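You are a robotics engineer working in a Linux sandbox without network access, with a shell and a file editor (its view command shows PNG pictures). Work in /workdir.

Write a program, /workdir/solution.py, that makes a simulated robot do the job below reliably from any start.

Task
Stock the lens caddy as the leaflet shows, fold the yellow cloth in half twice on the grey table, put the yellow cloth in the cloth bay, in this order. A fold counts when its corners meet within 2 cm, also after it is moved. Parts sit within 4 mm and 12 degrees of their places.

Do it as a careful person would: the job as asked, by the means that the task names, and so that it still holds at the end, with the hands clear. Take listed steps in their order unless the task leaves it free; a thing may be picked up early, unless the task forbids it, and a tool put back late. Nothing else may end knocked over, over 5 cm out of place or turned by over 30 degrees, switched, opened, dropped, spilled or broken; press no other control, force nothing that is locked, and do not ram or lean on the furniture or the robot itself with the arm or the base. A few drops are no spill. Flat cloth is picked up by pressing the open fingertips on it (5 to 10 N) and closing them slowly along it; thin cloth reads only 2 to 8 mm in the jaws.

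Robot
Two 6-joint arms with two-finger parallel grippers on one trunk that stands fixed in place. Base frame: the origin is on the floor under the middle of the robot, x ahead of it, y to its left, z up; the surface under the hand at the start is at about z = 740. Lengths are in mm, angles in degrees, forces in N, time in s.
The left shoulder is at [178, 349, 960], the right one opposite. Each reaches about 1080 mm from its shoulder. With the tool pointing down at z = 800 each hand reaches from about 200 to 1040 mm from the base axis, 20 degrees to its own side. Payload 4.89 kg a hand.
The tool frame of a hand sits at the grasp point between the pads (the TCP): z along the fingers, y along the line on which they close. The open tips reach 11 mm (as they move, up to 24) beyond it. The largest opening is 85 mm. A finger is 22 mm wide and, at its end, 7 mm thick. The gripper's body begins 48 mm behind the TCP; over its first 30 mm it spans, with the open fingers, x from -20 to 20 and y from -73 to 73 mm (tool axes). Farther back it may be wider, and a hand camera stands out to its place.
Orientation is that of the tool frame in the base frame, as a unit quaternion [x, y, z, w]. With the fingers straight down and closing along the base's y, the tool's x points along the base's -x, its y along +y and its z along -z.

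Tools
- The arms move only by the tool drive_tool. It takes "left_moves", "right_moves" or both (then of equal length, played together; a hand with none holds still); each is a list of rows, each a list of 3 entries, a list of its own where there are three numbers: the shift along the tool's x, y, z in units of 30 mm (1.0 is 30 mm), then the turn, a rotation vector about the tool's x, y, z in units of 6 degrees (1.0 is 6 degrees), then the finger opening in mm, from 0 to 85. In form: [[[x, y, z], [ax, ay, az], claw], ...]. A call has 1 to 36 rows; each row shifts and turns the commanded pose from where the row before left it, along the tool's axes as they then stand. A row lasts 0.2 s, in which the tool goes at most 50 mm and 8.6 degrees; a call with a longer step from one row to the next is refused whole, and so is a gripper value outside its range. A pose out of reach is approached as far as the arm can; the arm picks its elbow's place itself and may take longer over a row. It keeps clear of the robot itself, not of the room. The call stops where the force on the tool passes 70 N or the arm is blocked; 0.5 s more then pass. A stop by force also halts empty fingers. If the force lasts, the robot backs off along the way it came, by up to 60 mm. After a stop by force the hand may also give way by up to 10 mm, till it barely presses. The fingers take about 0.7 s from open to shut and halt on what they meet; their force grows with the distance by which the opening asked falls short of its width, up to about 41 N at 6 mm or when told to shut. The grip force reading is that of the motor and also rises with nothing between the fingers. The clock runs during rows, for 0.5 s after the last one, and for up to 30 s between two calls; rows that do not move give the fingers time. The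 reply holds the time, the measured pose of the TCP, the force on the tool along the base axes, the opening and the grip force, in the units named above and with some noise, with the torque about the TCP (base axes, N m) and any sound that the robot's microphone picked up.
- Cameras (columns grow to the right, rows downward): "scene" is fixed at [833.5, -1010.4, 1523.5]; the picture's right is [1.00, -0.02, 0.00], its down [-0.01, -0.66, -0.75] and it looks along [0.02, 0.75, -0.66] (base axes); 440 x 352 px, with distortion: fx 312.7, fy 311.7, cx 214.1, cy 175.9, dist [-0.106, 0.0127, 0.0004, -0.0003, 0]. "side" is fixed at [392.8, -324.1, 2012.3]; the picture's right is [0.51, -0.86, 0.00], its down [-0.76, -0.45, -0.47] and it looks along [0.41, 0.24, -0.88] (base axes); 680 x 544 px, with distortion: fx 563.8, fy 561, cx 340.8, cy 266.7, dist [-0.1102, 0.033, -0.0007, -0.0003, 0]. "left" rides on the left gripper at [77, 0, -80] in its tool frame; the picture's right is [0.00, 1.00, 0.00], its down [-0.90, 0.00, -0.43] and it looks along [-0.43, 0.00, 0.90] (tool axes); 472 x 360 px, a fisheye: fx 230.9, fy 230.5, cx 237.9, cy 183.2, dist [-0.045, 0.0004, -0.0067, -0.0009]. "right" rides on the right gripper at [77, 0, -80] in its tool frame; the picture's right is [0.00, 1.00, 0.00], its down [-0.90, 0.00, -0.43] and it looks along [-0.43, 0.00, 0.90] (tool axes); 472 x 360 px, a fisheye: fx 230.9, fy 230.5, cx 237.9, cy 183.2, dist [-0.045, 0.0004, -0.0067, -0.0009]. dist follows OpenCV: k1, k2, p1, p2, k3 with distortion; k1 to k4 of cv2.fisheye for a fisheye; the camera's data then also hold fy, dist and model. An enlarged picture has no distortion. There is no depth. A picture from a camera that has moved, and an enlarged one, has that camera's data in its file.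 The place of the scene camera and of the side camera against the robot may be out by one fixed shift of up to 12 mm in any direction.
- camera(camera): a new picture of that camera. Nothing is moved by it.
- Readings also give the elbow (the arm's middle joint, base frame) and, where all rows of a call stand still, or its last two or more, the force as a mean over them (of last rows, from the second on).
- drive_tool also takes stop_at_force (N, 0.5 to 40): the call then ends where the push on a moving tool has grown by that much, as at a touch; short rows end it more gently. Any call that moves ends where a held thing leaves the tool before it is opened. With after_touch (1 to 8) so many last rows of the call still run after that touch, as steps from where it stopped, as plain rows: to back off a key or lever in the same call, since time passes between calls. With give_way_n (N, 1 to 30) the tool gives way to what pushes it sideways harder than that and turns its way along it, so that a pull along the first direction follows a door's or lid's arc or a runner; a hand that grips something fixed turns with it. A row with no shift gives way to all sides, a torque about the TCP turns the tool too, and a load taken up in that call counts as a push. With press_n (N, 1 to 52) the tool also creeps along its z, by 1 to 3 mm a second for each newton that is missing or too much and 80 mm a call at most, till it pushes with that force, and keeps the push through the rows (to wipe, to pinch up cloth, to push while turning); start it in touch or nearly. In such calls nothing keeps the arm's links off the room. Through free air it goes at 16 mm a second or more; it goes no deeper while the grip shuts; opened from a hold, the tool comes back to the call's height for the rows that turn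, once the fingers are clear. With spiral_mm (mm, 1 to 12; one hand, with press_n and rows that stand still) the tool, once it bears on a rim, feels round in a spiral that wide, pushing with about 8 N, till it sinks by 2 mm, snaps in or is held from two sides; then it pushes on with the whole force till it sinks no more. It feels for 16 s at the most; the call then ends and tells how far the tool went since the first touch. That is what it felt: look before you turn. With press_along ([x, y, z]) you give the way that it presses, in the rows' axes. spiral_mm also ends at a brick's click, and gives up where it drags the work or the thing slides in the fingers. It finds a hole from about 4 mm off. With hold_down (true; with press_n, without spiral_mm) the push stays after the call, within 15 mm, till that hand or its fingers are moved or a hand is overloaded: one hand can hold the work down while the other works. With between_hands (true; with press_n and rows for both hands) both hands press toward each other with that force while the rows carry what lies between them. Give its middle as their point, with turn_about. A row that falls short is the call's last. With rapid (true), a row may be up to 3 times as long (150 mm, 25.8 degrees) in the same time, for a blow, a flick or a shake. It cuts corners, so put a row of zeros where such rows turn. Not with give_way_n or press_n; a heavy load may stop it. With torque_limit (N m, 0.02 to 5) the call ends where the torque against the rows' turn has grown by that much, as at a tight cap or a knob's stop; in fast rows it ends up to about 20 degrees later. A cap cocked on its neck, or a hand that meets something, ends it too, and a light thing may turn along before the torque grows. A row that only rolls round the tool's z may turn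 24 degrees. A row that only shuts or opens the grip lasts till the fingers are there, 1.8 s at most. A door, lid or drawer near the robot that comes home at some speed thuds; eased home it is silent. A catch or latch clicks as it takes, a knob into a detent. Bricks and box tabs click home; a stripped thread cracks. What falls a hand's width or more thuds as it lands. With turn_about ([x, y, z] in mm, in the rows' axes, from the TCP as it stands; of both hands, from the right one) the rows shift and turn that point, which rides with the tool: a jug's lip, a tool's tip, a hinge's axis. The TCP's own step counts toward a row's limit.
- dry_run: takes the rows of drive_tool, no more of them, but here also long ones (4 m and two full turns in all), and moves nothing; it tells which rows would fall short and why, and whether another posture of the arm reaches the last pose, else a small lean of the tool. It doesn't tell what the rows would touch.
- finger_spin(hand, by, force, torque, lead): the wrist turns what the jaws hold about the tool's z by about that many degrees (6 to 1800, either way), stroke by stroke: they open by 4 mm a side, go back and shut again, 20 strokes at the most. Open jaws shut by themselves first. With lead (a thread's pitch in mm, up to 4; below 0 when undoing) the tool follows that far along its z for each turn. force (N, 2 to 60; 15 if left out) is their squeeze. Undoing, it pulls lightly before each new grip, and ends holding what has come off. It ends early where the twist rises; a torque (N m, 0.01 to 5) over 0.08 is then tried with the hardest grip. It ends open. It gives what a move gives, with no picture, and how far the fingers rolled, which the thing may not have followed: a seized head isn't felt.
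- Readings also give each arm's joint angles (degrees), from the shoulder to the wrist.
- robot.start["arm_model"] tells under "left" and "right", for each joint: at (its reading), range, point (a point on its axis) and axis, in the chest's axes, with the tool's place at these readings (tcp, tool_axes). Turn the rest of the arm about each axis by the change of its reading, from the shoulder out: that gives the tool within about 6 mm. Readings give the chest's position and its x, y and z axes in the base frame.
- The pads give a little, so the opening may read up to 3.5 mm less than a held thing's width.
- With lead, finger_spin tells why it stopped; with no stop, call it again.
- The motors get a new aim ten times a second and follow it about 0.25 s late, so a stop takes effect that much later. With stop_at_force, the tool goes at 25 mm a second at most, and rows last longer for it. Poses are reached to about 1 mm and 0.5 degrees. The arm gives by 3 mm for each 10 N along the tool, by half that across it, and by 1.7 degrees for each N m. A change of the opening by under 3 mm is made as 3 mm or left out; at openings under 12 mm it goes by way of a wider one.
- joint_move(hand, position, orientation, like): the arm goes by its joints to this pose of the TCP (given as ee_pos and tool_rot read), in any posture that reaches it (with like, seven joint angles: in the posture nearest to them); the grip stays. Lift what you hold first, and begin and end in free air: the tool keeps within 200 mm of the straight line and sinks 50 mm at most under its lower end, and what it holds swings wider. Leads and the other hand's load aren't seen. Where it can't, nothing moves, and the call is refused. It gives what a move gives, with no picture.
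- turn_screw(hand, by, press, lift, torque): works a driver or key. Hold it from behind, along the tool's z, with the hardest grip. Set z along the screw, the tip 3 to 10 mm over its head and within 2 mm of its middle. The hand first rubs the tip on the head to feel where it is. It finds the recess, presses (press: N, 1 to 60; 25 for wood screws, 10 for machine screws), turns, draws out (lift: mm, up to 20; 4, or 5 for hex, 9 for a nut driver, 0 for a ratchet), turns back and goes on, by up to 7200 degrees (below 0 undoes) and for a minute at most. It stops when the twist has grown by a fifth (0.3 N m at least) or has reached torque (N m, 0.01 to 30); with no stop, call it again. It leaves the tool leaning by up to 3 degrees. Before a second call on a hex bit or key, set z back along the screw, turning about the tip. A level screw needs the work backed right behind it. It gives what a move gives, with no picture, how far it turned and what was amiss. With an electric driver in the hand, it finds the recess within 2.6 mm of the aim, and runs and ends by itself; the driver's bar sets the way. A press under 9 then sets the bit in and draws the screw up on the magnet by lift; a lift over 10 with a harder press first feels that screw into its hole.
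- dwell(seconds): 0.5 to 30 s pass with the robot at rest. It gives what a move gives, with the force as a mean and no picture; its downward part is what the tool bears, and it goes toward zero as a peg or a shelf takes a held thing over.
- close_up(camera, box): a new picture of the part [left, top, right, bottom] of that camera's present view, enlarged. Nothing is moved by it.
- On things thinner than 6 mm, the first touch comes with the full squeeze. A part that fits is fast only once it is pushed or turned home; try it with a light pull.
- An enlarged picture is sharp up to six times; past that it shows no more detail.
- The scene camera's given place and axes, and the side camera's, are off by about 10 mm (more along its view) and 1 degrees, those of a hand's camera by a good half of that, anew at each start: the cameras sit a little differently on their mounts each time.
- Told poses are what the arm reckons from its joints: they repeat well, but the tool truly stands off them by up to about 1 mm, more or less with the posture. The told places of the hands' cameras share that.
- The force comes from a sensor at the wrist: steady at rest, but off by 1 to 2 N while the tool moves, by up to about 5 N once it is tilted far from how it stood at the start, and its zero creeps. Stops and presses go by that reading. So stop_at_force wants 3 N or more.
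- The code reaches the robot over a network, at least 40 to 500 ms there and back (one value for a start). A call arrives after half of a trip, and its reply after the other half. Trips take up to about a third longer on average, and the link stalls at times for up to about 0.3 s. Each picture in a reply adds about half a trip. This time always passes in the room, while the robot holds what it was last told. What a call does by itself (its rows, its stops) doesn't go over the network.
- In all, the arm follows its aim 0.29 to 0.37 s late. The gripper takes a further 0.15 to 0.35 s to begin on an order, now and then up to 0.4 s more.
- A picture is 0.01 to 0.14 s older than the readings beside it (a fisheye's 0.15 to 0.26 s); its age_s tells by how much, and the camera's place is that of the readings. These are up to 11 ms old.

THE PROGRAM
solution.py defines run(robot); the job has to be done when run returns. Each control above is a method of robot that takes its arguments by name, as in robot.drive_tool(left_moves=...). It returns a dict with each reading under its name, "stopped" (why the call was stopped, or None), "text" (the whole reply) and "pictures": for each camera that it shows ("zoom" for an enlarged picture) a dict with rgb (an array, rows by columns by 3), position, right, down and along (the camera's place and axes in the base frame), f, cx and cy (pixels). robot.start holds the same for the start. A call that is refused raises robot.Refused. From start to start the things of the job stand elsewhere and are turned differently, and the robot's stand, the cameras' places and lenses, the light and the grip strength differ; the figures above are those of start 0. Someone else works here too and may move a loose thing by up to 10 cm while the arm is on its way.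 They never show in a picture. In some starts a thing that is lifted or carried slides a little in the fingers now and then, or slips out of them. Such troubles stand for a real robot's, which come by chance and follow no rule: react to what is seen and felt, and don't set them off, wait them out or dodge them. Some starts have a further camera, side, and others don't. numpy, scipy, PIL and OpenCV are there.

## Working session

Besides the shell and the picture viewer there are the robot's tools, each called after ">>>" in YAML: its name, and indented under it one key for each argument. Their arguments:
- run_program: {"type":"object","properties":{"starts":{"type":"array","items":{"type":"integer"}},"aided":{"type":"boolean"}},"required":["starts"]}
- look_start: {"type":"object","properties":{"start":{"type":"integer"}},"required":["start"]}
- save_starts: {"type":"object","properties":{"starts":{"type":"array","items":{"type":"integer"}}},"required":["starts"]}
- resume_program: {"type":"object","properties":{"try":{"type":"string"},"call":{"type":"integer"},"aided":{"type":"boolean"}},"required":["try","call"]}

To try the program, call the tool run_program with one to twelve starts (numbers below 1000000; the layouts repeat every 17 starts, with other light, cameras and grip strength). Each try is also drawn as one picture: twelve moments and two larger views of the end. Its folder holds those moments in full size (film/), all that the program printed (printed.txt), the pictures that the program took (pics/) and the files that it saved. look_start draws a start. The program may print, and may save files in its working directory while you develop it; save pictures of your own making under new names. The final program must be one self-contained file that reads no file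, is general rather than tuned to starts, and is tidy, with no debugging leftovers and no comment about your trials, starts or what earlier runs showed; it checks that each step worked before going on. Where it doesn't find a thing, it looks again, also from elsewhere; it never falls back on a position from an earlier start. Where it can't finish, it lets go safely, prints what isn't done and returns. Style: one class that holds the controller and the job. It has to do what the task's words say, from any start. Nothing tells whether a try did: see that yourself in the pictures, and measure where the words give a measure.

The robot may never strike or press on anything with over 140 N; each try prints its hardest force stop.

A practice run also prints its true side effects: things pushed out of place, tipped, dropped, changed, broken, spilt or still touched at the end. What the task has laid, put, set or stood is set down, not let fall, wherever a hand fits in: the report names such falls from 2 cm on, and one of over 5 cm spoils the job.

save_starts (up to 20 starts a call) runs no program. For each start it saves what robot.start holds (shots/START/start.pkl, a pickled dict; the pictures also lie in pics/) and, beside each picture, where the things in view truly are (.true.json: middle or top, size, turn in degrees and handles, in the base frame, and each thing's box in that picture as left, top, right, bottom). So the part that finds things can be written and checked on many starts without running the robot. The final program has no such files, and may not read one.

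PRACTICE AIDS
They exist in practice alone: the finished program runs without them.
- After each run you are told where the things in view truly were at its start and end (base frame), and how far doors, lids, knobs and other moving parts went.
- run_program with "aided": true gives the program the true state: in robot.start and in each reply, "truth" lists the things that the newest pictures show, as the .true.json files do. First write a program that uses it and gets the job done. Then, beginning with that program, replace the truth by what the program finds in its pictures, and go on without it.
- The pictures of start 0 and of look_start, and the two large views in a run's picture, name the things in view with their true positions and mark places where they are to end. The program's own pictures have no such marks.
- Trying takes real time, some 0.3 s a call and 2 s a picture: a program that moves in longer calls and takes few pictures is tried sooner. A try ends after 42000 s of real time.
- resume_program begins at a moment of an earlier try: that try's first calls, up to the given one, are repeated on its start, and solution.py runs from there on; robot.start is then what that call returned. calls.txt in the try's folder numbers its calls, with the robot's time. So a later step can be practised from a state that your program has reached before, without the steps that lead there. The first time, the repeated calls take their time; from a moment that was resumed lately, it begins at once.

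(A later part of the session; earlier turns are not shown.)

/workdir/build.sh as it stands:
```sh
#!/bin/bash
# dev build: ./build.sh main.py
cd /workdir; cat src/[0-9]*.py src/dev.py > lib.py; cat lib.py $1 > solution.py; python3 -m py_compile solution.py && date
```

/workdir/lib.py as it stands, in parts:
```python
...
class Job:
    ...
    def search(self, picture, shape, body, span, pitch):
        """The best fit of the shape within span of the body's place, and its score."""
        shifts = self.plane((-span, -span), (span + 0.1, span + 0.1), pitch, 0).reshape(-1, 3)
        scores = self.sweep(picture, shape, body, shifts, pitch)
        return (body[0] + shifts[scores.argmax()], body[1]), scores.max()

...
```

View /tmp/a.png

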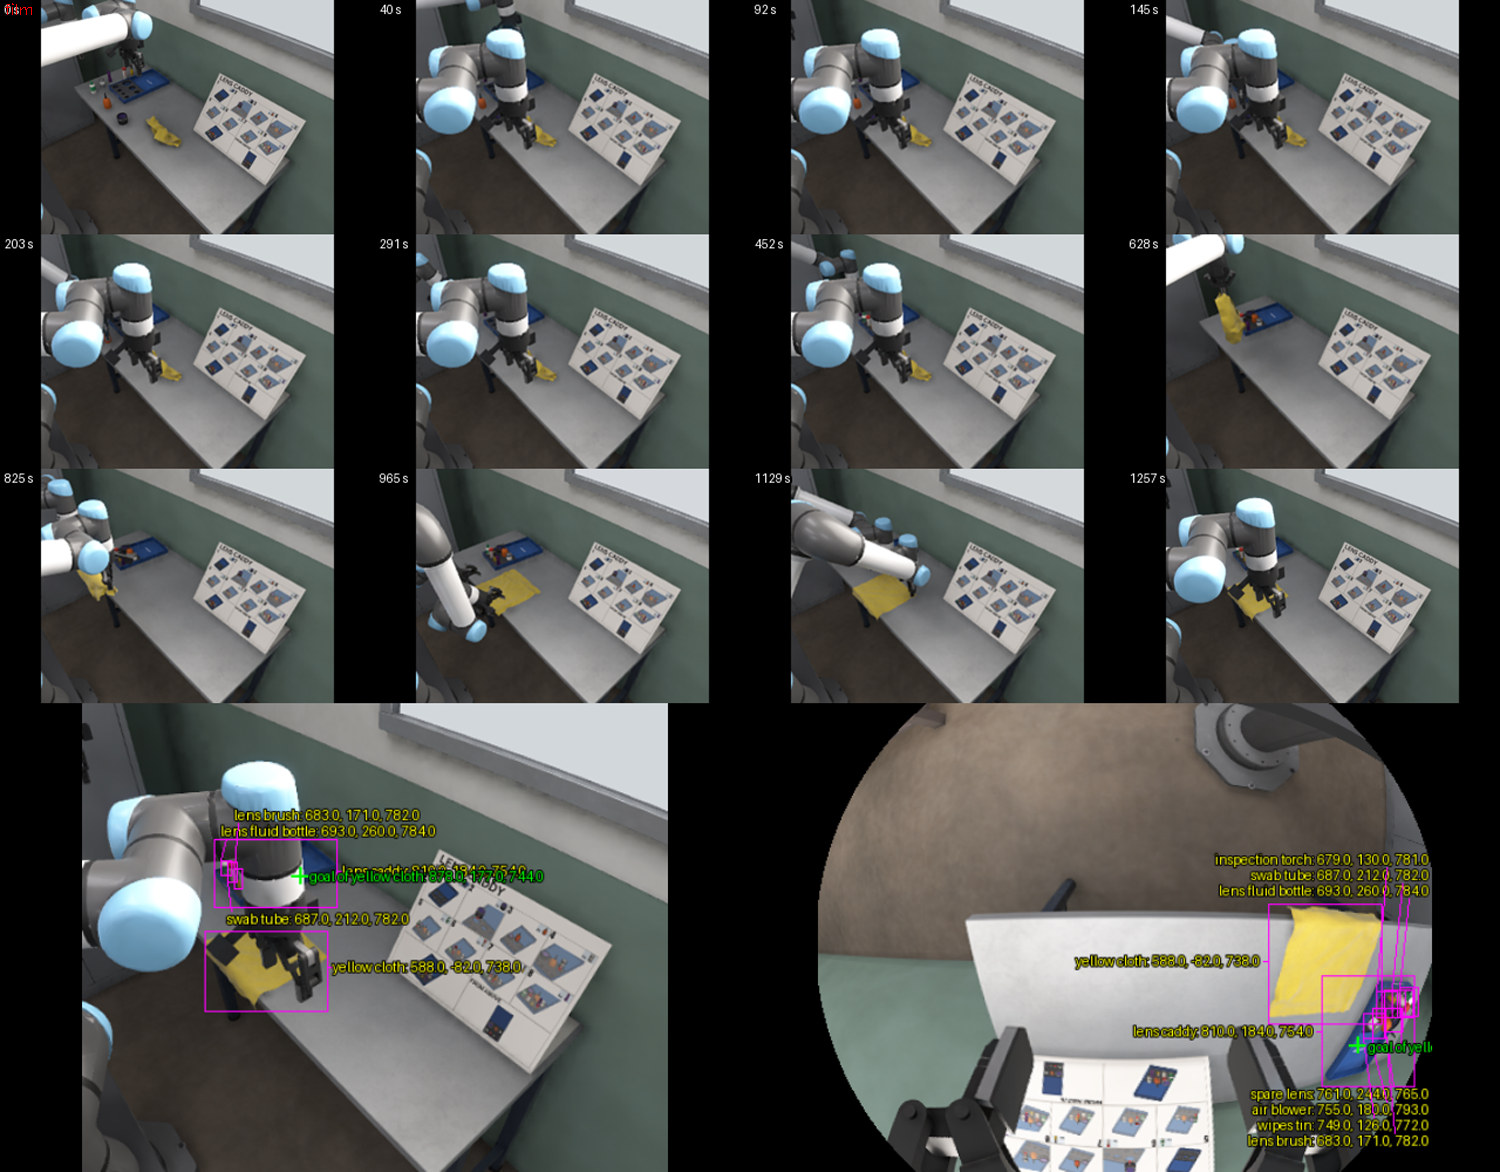

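```bash
cd /workdir && cat > t72.py <<'EOF'
import re,glob,json,numpy as np
for d in sorted(glob.glob('runs/046_start*')):
    S=[]; prev=''
    for l in open(d+'/log.txt'):
        m=re.search(r'SIDE (\S+) (\S+) true (\S+)',l)
        if m: S.append([np.array(json.loads(x)) for x in m.groups()])
        m=re.search(r'STEP (\w+) \d+ (\S+)',l)
        if m:
            if float(m.group(2))>.66 and prev=='shake_out':
                print(d[-2:],m.group(1)[:5],m.group(2),' | '.join('%d %s t%d'%(np.linalg.norm(s[0][0]-s[0][1]),' '.join('%.1f'%v for v in s[1][1:]),s[2].max()) for s in S[-4:]))
            prev=m.group(1); S=[]
        if 'PAIRS folds' in l: S=[]
EOF
python3 t72.py; grep -E 'CL look|free corners' runs/046_start61/log.txt | cut -c20-150
```

```text
60 shake 0.67 239 0.6 0.5 0.4 0.5 t4 | 231 1.5 2.2 2.4 1.6 t58 | 94 2.3 1.1 0.5 1.0 t96 | 227 1.9 1.4 1.7 1.4 t96
60 offer 0.87 246 0.5 0.4 0.6 0.3 t3 | 207 1.6 0.7 0.6 0.5 t25 | 216 2.1 3.1 1.1 0.7 t26 | 216 2.0 1.5 2.1 1.1 t26
61 offer 0.97 244 0.4 0.3 0.3 0.3 t2 | 234 0.7 1.5 0.3 1.1 t2 | 240 0.5 0.7 0.3 0.3 t3 | 246 0.7 0.5 0.6 0.7 t3
61 offer 0.99 250 0.5 0.7 0.5 0.3 t3 | 244 0.4 0.8 0.3 0.4 t4 | 234 0.9 1.0 0.6 0.6 t3 | 236 0.9 0.5 0.4 0.4 t4
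62 offer 0.87 238 0.2 0.4 0.6 0.6 t2 | 244 0.1 0.5 0.4 0.6 t1 | 247 1.1 0.8 0.9 0.6 t4 | 220 0.9 0.5 1.1 0.4 t4
63 offer 0.91 225 0.3 0.4 0.3 0.6 t3 | 223 0.8 1.4 1.1 0.9 t3 | 248 0.5 0.7 0.5 0.2 t5 | 248 0.5 0.4 0.4 0.3 t5
63 offer 1.00 245 0.3 0.4 0.2 0.2 t2 | 248 0.8 0.8 0.7 0.3 t5 | 252 0.2 0.5 0.2 0.2 t3 | 242 0.8 0.3 0.4 0.2 t5
64 shake 0.67 245 0.6 0.4 0.7 0.2 t2 | 195 1.2 1.9 0.7 0.9 t27 | 137 1.6 0.2 0.3 0.5 t96 | 239 1.5 3.4 0.8 2.5 t96
64 offer 0.91 248 0.5 0.3 0.5 0.3 t2 | 221 1.3 1.8 0.3 0.8 t28 | 239 0.6 0.7 0.5 0.4 t2 | 214 1.1 1.2 1.0 0.4 t28
65 shake 0.68 229 0.8 0.7 0.3 0.9 t3 | 238 0.7 0.5 0.2 0.3 t3 | 92 2.1 0.8 0.3 0.2 t93 | 300 1.9 1.4 1.5 1.6 t93
65 offer 0.97 245 0.5 0.2 0.3 0.4 t3 | 239 0.6 0.8 0.3 0.4 t3 | 243 0.5 0.8 0.6 0.3 t3 | 239 0.4 1.0 0.4 0.4 t3
66 offer 0.81 209 0.5 0.0 0.6 0.5 t21 | 237 0.5 1.6 0.7 0.6 t34 | 245 0.5 0.5 0.6 0.4 t4 | 203 0.5 1.3 0.4 0.5 t34
66 offer 0.80 246 0.6 0.4 0.6 0.2 t3 | 190 1.1 0.7 0.7 0.5 t37 | 193 0.6 1.0 0.3 0.7 t17 | 239 1.1 1.5 0.7 0.6 t37
67 offer 0.99 247 0.5 0.0 0.5 0.2 t3 | 243 0.5 0.0 0.3 0.3 t3 | 244 0.7 0.0 0.5 0.2 t3 | 237 0.8 0.2 0.4 0.4 t3
67 offer 0.98 249 0.6 0.0 0.7 0.2 t2 | 234 0.6 0.6 0.4 0.3 t3 | 240 0.5 0.0 0.3 0.3 t2 | 240 0.6 0.3 0.4 0.4 t3
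67 offer 0.98 249 0.6 0.0 0.6 0.2 t3 | 240 0.6 0.0 0.2 0.2 t2 | 245 0.8 0.0 0.7 0.2 t3 | 237 0.9 0.0 0.3 0.3 t2
68 shake 0.73 233 0.5 0.7 0.5 0.5 t3 | 232 1.1 2.2 1.8 0.4 t41 | 221 0.8 0.8 0.9 0.5 t12 | 198 0.9 2.8 1.3 1.0 t41
68 shake 0.72 228 0.5 0.5 0.7 0.2 t10 | 222 0.5 0.3 0.7 1.0 t23 | 175 0.6 1.5 0.5 1.0 t51 | 217 1.0 0.9 1.5 0.8 t51
68 shake 0.91 232 0.6 0.4 0.3 0.2 t11 | 232 0.9 1.0 0.6 0.6 t11 | 228 0.5 0.9 1.6 1.0 t3 | 246 0.8 0.2 0.8 0.4 t3
68 shake 0.87 222 0.5 0.4 0.4 0.3 t16 | 234 0.5 1.6 0.9 0.7 t16 | 243 0.5 1.8 0.6 1.0 t15 | 221 0.5 0.2 0.5 0.3 t15
68 shake 0.87 220 0.5 0.3 0.3 0.3 t11 | 244 0.3 1.6 0.6 0.4 t11 | 238 0.6 0.9 0.7 1.0 t17 | 220 0.7 0.2 0.4 0.3 t17
68 offer 0.96 250 0.4 0.7 0.4 0.4 t2 | 244 0.6 0.5 0.5 0.2 t4 | 226 0.4 0.5 0.4 0.3 t23 | 243 0.6 1.6 0.4 0.8 t23
68 offer 0.98 250 0.5 1.0 0.6 0.4 t2 | 241 0.5 0.5 0.2 0.3 t4 | 238 0.5 0.6 0.6 0.6 t1 | 241 0.5 0.4 0.4 0.4 t4
68 offer 1.00 252 0.4 1.0 0.6 0.3 t2 | 240 0.6 0.5 0.3 0.3 t4 | 247 0.4 0.6 0.3 0.3 t1 | 244 0.6 0.4 0.4 0.4 t4
69 shake 0.71 238 0.6 0.7 0.6 0.5 t5 | 215 0.8 0.5 0.3 0.4 t24 | 258 2.2 3.6 2.4 1.3 t115 | 125 2.3 2.7 0.7 0.9 t115
69 offer 0.86 212 0.4 0.5 0.4 0.1 t22 | 241 0.6 0.6 0.3 0.4 t3 | 246 0.9 1.3 1.1 0.6 t23 | 203 0.9 0.3 1.0 0.4 t23
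69 shake 0.74 196 0.3 0.5 0.2 0.2 t44 | 256 1.8 0.6 2.5 0.4 t42 | 248 0.8 1.7 0.6 0.5 t44 | 130 1.9 0.9 0.3 0.5 t42
69 shake 0.73 194 0.3 0.4 0.2 0.2 t46 | 230 1.4 1.5 0.4 0.6 t46 | 250 2.2 0.8 2.7 0.3 t46 | 133 2.2 1.8 0.6 1.2 t46
69 shake 0.69 248 0.6 0.5 1.2 0.3 t2 | 173 0.7 2.5 0.4 2.0 t24 | 189 0.4 0.8 0.3 0.3 t46 | 204 1.1 1.5 1.2 1.2 t46
69 offer 0.73 183 0.6 0.0 0.6 0.1 t53 | 250 0.3 0.6 0.5 0.3 t2 | 250 0.5 1.8 0.6 0.7 t54 | 164 0.8 0.5 0.5 0.5 t54
69 offer 0.74 251 0.3 0.0 0.7 0.3 t2 | 175 0.4 0.8 0.4 0.5 t59 | 166 1.4 0.3 0.3 0.5 t49 | 246 1.4 0.5 1.1 0.4 t59
70 offer 0.95 242 0.7 0.3 0.4 0.4 t1 | 236 0.7 0.8 1.0 0.4 t1 | 239 0.4 0.7 0.5 0.4 t2 | 243 0.5 0.8 0.4 0.4 t2
70 offer 0.97 248 0.5 0.2 0.5 0.4 t2 | 241 0.6 0.8 0.3 0.3 t3 | 224 1.4 1.6 0.8 0.5 t6 | 234 1.2 0.5 0.9 0.6 t6
70 shake 0.76 225 1.6 1.6 0.6 0.5 t15 | 206 1.6 3.5 1.0 0.9 t64 | 234 1.6 0.7 0.9 0.7 t3 | 168 1.7 1.4 0.7 0.6 t64
71 shake 0.74 188 0.6 1.1 0.2 0.6 t1 | 219 2.0 3.2 1.3 1.4 t8 | 233 0.6 0.7 0.4 0.4 t3 | 184 1.9 2.1 0.8 2.0 t8
71 offer 1.00 248 0.4 0.7 0.4 0.2 t2 | 244 0.6 0.5 0.6 0.3 t1 | 248 0.3 0.3 0.3 0.2 t4 | 240 0.6 0.4 0.3 0.3 t4
CL look [[555, 62, 743], [697, 62, 874], [698, -181, 878], [557, -190, 741]] 878.00 0.60 sides [252.0,193.0,243.0,197.0] diag [313.
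free corners 0 blunt [4.0,3.0] shifts [[14.2,-3.2],[19.9,-7.6]] err [[-0.2,2.2,3.0]] [[-1.5,-1.0,1.0]]
```

```bash
cd /workdir && ls && wc -l src/* && cat b.sh && cat e20.py && cat cx.py
```

```text
__pycache__
at.sh
b.sh
base.py
build.sh
cal0.py
cal1.py
cal2.py
cx.py
dec.py
dec2.py
devlib.py
e0.py
e1.py
e10.py
e11.py
e12.py
e13.py
e14.py
e15.py
e16.py
e17.py
e18.py
e19.py
e2.py
e20.py
e3.py
e4.py
e5.py
e6.py
e7.py
e8.py
e9.py
ed.py
ex.py
ex_stock.py
lg.sh
lib.py
mock.py
mock2.py
mont.py
mounts005.pkl
pics
runs
seq.py
sh2.sh
shots
show.sh
solution.py
sq.py
src
src_old_0130
src_old_1900
src_old_2120
src_old_2150
start0
t1.py
t10.py
t11.py
t12.py
t13.py
t2.py
t20.py
t21.py
t22.py
t23.py
t24.py
t25.py
t26.py
t27.py
t3.py
t30.py
t31.py
t32.py
t33.py
t34.py
t35.py
t36.py
t4.py
t40.py
t41.py
t42.py
t43.py
t44.py
t45.py
t46.py
t5.py
t50.py
t51.py
t6.py
t60.py
t61.py
t62.py
t63.py
t64.py
t65.py
t66.py
t7.py
t70.py
t71.py
t72.py
t8.py
t9.py
v.py
   144 src/00_head.py
    40 src/05_init.py
   197 src/10_motion.py
    44 src/15_room.py
   239 src/20_camera.py
    66 src/25_table.py
    92 src/30_caddy.py
    63 src/40_shapes.py
   215 src/45_spot.py
   308 src/50_stock.py
    56 src/55_arms.py
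   171 src/60_cloth_see.py
   218 src/65_cloth_hands.py
   138 src/70_spread.py
   181 src/72_edge.py
   123 src/75_fold.py
   120 src/80_job.py
   135 src/dev.py
  2550 total
#!/bin/bash
cd /workdir; cat cx.py ${1:-ex.py} > /tmp/m.py; ./build.sh /tmp/m.py
def main(s):
    import time
    t0 = time.time(); rng = np.random.default_rng(s.S)
    Job.dev_late = lambda s: time.time() - t0 > 5000
    Job.dev_splay = 0.15; Job.dev_aside = (15., 30.)[s.S % 2]
    def step(s, step):
        Job.dev_shots = ('risen', 'shut', 'hang', 'placed', 'drawn', 'wall') if s.folds else ()
        s.steps = s.steps[-8:]
        if step.__name__ in ('fold', 'stow'): s.save()
    Job.dev_step = step
    KEEP.extend('folds open_heading leaflet'.split())
    s.prepare(); s.stock_caddy(); s.note('STOCKED', len(s.stocked), s.now['time_s'])
    for _ in range(5):
        try: s.fold_and_stow(); s.note('DONE'); s.pairs('DONE'); s.shot('done', s.in_caddy(BAY_MIDDLE), 300); s.check_stock(); break
        except Job.Unfinished as e: s.note('UNFINISHED', e)
        except Exception:
            import traceback; s.note('CRASH', traceback.format_exc())
            if s.pinched: s.unpinch(False)
            if s.clamped: break
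        if s.dev_late(): break
    s.clear_hands()
    s.note('END', s.undone())

def run(robot):
    import os, re, pickle, json, glob
    r = Counted(robot)
    m = re.search(r'start(\d+)', os.getcwd()); S = int(m.group(1)) if m else -1
    resumed = 'arm_model' not in robot.start or robot.start.get('time_s', 0) > 1
    if resumed:
        now = robot.start; r.t0 = now.get('time_s', 0)
        if S < 0:
            S = FORCE_START
        r.start = pickle.load(open('/workdir/shots/%d/start.pkl' % (S % 17), 'rb'))
        seen = {}
        for f in glob.glob('/workdir/shots/%d/pics/*.true.json' % (S % 17)):
            for t in json.load(open(f))['things']: seen[t['name']] = t
        r.seen = {**seen, **r.seen}
    s = Job(r); s.S = S; s.resumed = resumed
    if resumed:
        s.now = now if 'left_ee_pos' in now else r.dwell(seconds=0.5)
        s.opening = {h: (0.0 if s.width(h) < 12 else float(min(85, round(s.width(h))))) for h in HANDS}
    s.note('cwd', os.getcwd(), resumed, list(robot.start)[:8])
    try: main(s)
    except Job.Unfinished as e: s.note('UNFINISHED', e)
    except Exception as e:
        import traceback; s.note('CRASH', traceback.format_exc())
FORCE_START = 2
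```

```bash
cd /workdir && cat src/00_head* src/05_init* src/80_job*
```

```text
"""Stock the lens caddy, fold the yellow cloth twice and lay it in the cloth bay.

Lengths are in mm and angles in degrees. A hand's pose is the array
[x, y, z, yaw, pitch, roll] in the base frame: at zero angles the fingers point
down, close along y and have the camera behind them; pitch leans the fingers
ahead and roll leans them to the left. A body is a pair (origin, rotation).
"""
from itertools import combinations, islice, product

import cv2
import numpy as np
from scipy import ndimage
from scipy.optimize import least_squares
from scipy.spatial.transform import Rotation

HANDS = ("left", "right")
WORKER = "left"
SIDE = {"left": 1.0, "right": -1.0}
OTHER = {"left": "right", "right": "left"}
HOME = {hand: np.array([430.0, SIDE[hand] * 480, 1080.0, 0, 0, 0]) for hand in HANDS}
UP = np.array([0.0, 0.0, 1.0])
AROUND = np.vstack([np.eye(3), -np.eye(3)])
FINGERS_DOWN = Rotation.from_quat([0, 1, 0, 0])
TABLE_Z = 740.0
TRAVEL_Z = 930.0
# A carried part's foot passes this high over the table: above the tallest part in its hole.
CARRY = 114.0
# Above this height the window's frame stands out over the table's back edge.
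WINDOW_Z, WINDOW_FRAME = 1170.0, 40.0

# The hand's camera: its place and a line of sight that passes the fingers (tool frame).
CAMERA_PLACE = np.array([77.0, 0.0, -80.0])
SIGHT = np.array([-0.17, 0.0, 0.985])
# Yaw, distance, lean and side step of the views that tell how a camera sits on its mount.
CALIBRATION_VIEWS = ((0, 310, 0, 130), (0, 310, 0, -130), (-60, 300, -20, 0), (-125, 220, 0, 0),
                     (0, 215, 0, 0), (0, 330, 25, 0), (70, 300, -15, 0), (125, 220, 0, 0))

# The arm: tool to wrist, the wrist's two offsets, and the span of the two long links.
WRIST_BACK, WRIST_ASIDE, WRIST_AHEAD, ARM_SPAN = 242.0, 134.0, 100.0, 817.0
# The wrist's first joint has to stay ahead of or above this point, as x and z from the shoulder's axis.
TRUNK_CORNER = np.array([205.0, -100.0])

# Balls (x, y, z in the tool frame, and radius) that fill a nearly shut hand and its camera.
HAND_BALLS = np.array([(0, y, z, radius) for z, aside, radius in ((8, 12, 16), (-20, 22, 22), (-55, 42, 26))
                       for y in (-aside, aside)]
                      + [(0, 0, -100, 46), (0, 0, -145, 46), (50, 0, -92, 26), (80, 0, -87, 32)], float)
ARM_GAP = 25.0
LEANS = [lean for lean in product(range(-48, 49, 8), repeat=2) if np.hypot(*lean) < 52]
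# Both hands work best near this place.
WORKPLACE = np.array([450.0, 0.0, TABLE_Z])

# The caddy, in its own frame: x across it, y towards the cloth bay, z up from the table.
CADDY_HALF = np.array([91.0, 158.0])
CADDY_TOP, CADDY_FLOOR, FOAM_TOP = 27.5, 4.0, 22.0
FOAM_MIDDLE = np.array([0.0, -86.0, FOAM_TOP])
BAY_MIDDLE = np.array([0.0, 69.0, CADDY_FLOOR])
BAY_HALF = np.array([87.0, 85.0])

# The parts in the leaflet's order. hole: x, y and radius in the caddy's frame.
# profile: (height, radius, colour from there on) up the outline of the round part.
# hold: height of the fingertips over the part's foot, and the width that they meet.
# mark: the colour that tells the part from afar, if it has one, and the height of its middle.
PARTS = {
    "spare lens": dict(
        hole=(-55.0, -54.0, 27.0), hold=(26.0, 52.0), mark=("dusky", 32.0),
        profile=[(0, 25, "black"), (2, 26, "black"), (40.5, 26, "black"), (42, 24.5, "brown"),
                 (42, 21, "black"), (38, 21, "any")]),
    "air blower": dict(
        hole=(10.0, -54.0, 21.0), hold=(29.5, 39.0), mark=("orange", 32.0),
        profile=[(0, 17.5, "orange"), (6, 19.5, "orange"), (41.5, 19.5, "orange"), (55, 15.5, "orange"),
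                 (63.5, 6.2, "black"), (98, 2, "black")]),
    "wipes tin": dict(
        hole=(64.0, -54.0, 16.0), hold=(34.0, 31.0), mark=(None, 28.0),
        profile=[(0, 15, "steel"), (23.5, 15, "white"), (44, 15, "steel"), (44, 15.5, "steel"),
                 (54, 15.5, "steel"), (56, 14.8, "steel")]),
    "lens fluid bottle": dict(
        hole=(-64.0, -124.0, 17.0), hold=(30.0, 32.0), mark=("green", 34.0),
        profile=[(0, 16, "white"), (20.5, 16, "green"), (47, 16, "white"), (51.5, 16, "white"),
                 (58.5, 7.5, "green"), (72, 7.5, "green"), (80, 3.5, "green")]),
    "swab tube": dict(
        hole=(-15.0, -124.0, 13.0), hold=(50.0, 26.0), mark=("red", 72.0),
        profile=[(0, 12, "white"), (63.5, 12, "red"), (63.5, 13, "red"), (75, 13, "red"), (76, 12, "red")]),
    "lens brush": dict(
        hole=(27.0, -124.0, 10.0), hold=(28.0, 18.0), mark=("yellow", 22.0),
        profile=[(0, 9, "yellow"), (44, 9, "yellow"), (45, 7.5, "steel"), (57, 7.5, "brown"),
                 (68, 9.5, "brown"), (76, 7.5, "brown")]),
    "inspection torch": dict(
        hole=(68.0, -124.0, 12.0), hold=(44.0, 17.0), mark=("purple", 37.0),
        profile=[(0, 11, "purple"), (17.5, 11, "purple"), (26, 8.5, "purple"), (71, 8.5, "purple"),
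                 (74, 7, "purple")]),
}
# The parts are sought this far from the table's left edge.
PARTS_REACH = 800.0
# A part that stops less than this above its place is in its hole and has only slid in the fingers.
SUNK = 9.0
# How far the jaws shut past a part's width to hold it, and open past it to let it go.
SQUEEZE, RELEASE = 5.5, 8.0

# The cloth's side, and the opening with which the fingertips are set on it.
CLOTH, PINCH = 250.0, 32.0
# How high the hands come in over it, and how far it is drawn along the table.
HOVER, DRAG = 80.0, 45.0
# How high the fingertips hold it where it is drawn along and set down.
LOW = 12.0
# How far the cloth is made to stand out over the table's edge, and how far from its corners it is clamped.
TAB, INSET = 18.0, 14.0
# The opening with which the fingertips slide it, and how far below the table's top the lower one comes in to clamp it.
STRADDLE, UNDER = 80.0, 35.0
# The hands' way in a fold, as distance from the table's edge, height, and swing from their lean in the clamp:
# till the cloth hangs before the table, till its end has been drawn in, and back over the fold.
FOLD_HANG = ((0, 40, 0), (20, 160, -25), (-25, 270, -35))
FOLD_DRAW = ((-30, 125, -35), (60, 115, -35), (200, 115, -30))
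# That leaves its end this far from the edge, and farther by as much as the jaws hold of it.
TRAILING = 25.0
# From there on the distance counts from where the corners meet.
FOLD_BACK = ((110, 115, -25), (55, 85, -12), (22, 50, 0))
FOLD_DOWN = ((10, 28, 0), (4, 10, 0))
# Where a fold is given up: over the edge again to lay it out flat, or, if it has slipped from a hand, up and down over the table.
LAY_OUT = ((70, 250, -35), (-25, 270, -35), (-30, 125, -35), (40, 50, -35), (205, 24, -40), (228, 10, -45))
SET_DOWN = ((0, 370, -30), (110, 370, -30), (110, 200, -30), (200, 15, -35))
# The hand's way up with the folded cloth.
STOW_LIFT = ((-3, 35, 0), (50, 150, -25), (60, 235, -35))
# The hand's way over the bay's wall: distance from the bay's middle, height and swing.
OVER_WALL = ((120, 235, -35), (120, 150, -35), (110, 110, -35), (50, 70, -28), (-10, 45, -18), (-35, CADDY_FLOOR + 10, -10))
# How often in all it may be handled.
MOST_STEPS = 60

# The leaflet's easel: half its width, its depth, and how far back and up its top edge lies.
EASEL_HALF, EASEL_DEPTH, EASEL_TOP = 210.0, 195.0, np.array([150.0, 0.0, 265.0])

# Hue range, least saturation and least brightness (the table's is 1) of each colour.
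COLOURS = {
    "red": (-15, 12, 0.4, 0.3), "orange": (13, 33, 0.55, 0.35), "yellow": (36, 68, 0.36, 0.2),
    "green": (120, 165, 0.29, 0.25), "blue": (200, 236, 0.4, 0.15), "violet": (242, 268, 0.22, 0.05),
    "purple": (272, 320, 0.3, 0.15),
}


class Job:
    """The controller of both arms and the job that they do."""

    class Unfinished(Exception):
        """A step could not be done."""

    def __init__(self, robot):
        self.robot = robot
        self.now = robot.start
        chest = np.array(self.now["chest position"], float)
        self.shoulder = {hand: chest + self.now["arm_model"][hand]["point"][0] for hand in HANDS}
        self.opening = {hand: 85.0 for hand in HANDS}
        self.mount = {hand: np.zeros(6) for hand in HANDS}
        self.skews = {hand: [] for hand in HANDS}
        self.grey = {hand: np.full(3, 150.0) for hand in HANDS}
        self.lens = {}
        for hand in HANDS:
            pose, picture = self.pose(hand), self.now["pictures"][hand]
            back = self.attitude(pose).inv()
            self.lens[hand] = {**picture, **{key: back.apply(picture[key]) for key in ("right", "down", "along")},
                               "position": CAMERA_PLACE}
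        self.table = None
        self.caddy = None
        self.parts = {}
        self.stocked = set()
        self.held = None
        self.in_hand = None
        self.slant = 0.0
        self.heap = np.zeros((0, 3))
        self.leaflet = None
        self.clutter = np.zeros((0, 4))
        self.free = None
        self.pinched = {}
        self.clamped = {}
        self.facing = 0.0
        self.station = None
        self.released = []
        self.missed = []
        self.last_area = 0.0
        self.steps = []
        self.folds = 0
        self.open_heading = 0.0
        self.misfolds = 0
        self.stowed = False
        self.chance = np.random.default_rng(0)

    # ----------------------------------------------------------------- the job

    def prepare(self):
        """Finds the table and the things on it, and how both hands' cameras sit."""
        self.find_table()
        self.find_things()
        for _ in range(2):
            self.park(WORKER)
            if self.calibrate(OTHER[WORKER]):
                break
            self.park(OTHER[WORKER])
            self.find_things()
        self.park(OTHER[WORKER])

    def stock_caddy(self):
        """Puts every part into its hole, in the leaflet's order, and makes sure that they have all stayed there."""
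        for name in PARTS:
            self.stock(name)
        self.check_stock()
        for name in PARTS:
            if name not in self.stocked:
                self.parts.pop(name, None)
                self.stock(name)

    def check_stock(self):
        """Looks again at every part that was put into its hole."""
        self.check_room()
        doubtful = [name for name in PARTS if name in self.stocked]
        for turn in (0, 90):
            if doubtful and self.go_see(self.in_caddy(FOAM_MIDDLE) + 20 * UP, 290, turn, 0):
                picture = self.look(WORKER, self.foam_corners()[:, None] + [0 * UP, 80 * UP])
                doubtful = [name for name in doubtful if not self.seated(name, picture)]
        self.note("doubtful", doubtful)
        for name in doubtful:
            self.check_seat(name)

    def survey_room(self):
        """Brings the map of the table up to date; returns the place near which the cloth lies, or None."""
        pictures = self.overview("right")
        self.leaflet = self.spot_leaflet(pictures)
        self.map_room()
        points = self.spot_cloth(pictures)
        return np.median(points, 0) if len(points) else None

    def check_room(self):
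        """Makes sure that the caddy still stands where it did."""
        self.park(OTHER[WORKER])
        if not self.check_caddy():
            self.find_things()
        self.map_room()

    def slack(self):
        """By what share the demands on the cloth are eased, as the steps that are left run out."""
        return np.interp(len(self.steps), [MOST_STEPS / 2, MOST_STEPS], [0, 0.6])

    def side_to_take(self, cloth):
        """The side by which the cloth can be folded or stowed as it lies now; None if it has to be laid out anew."""
        sides = self.sides(cloth)
        if self.folds:
            fit = self.misfit(cloth) < 1 + self.slack() and not self.stowed
            return next((side for side in sides if fit and np.linalg.norm(side[0] - side[1]) < 0.75 * CLOTH), None)
        offered = self.steps[-1:] == [self.offer]
        flaws = np.array([self.flaw(cloth, side) for side in sides]) * [0.7 if offered else 1, 1.2, 1.2, 1.2]
        fit = flaws.min() < 1 + self.slack() and cloth["area"] > 0.72 and self.misfolds < 2
        return sides[0 if flaws[0] < 1 else flaws.argmin()] if fit else None

    def next_step(self, cloth):
        """The step that the cloth is ready for, and the side that it concerns."""
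        side = self.side_to_take(cloth)
        if side is not None:
            ready = (np.abs(self.table[0][0] - side[:, 0] - TAB) < 7).all()
            step = self.offer if not ready else self.stow if self.folds == 2 else self.fold
            if self.steps[-3:] != [step] * 3:
                return step, side
        return (self.shake_out,)

    def fold_and_stow(self):
        """Folds the cloth twice and puts it into the bay, laying it out anew whenever a step has turned out badly."""
        self.find_edge()
        near = self.survey_room()
        while len(self.steps) < MOST_STEPS and not self.dev_late():
            cloth = self.find_cloth(near)
            self.pairs("folds %d" % self.folds)
            self.stowed = self.ground(cloth["middle"]) > TABLE_Z
            if self.stowed and self.folds == 2 and self.in_bay(cloth) and self.misfit(cloth) < 1.5 + self.slack():
                return
            step, *side = self.next_step(cloth)
            self.steps.append(step)
            self.note("STEP", step.__name__, len(self.steps), cloth["area"])
            self.dev_step(step)
            near = step(cloth, *side)
        raise self.Unfinished("the cloth could not be folded neatly")

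    def clear_hands(self):
        """Sets down whatever the hands still hold, and draws them back."""
        if self.held:
            self.set_down()
        if self.pinched:
            self.unpinch(False)
        if self.clamped:
            self.give_up(np.array([self.table[0][0], self.station[1], TABLE_Z]))
        self.assemble({})

    def undone(self):
        """What is missing from the job."""
        missing = [f"the {name} is not in its hole" for name in PARTS if name not in self.stocked]
        missing += ["the cloth is not folded twice"] * (self.folds < 2)
        return missing + ["the cloth is not in its bay"] * (not self.stowed)

    def do(self):
        """Does the job as far as it can be done, and tells what is left."""
        for steps in ((self.prepare, self.stock_caddy, self.fold_and_stow, self.check_stock), (self.clear_hands,)):
            try:
                for step in steps:
                    step()
            except (self.Unfinished, self.robot.Refused) as trouble:
                print("Stopped:", trouble)
                self.note("UNFINISHED", trouble)
        print("Not done: " + "; ".join(self.undone()) if self.undone() else "The job is done.")
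```

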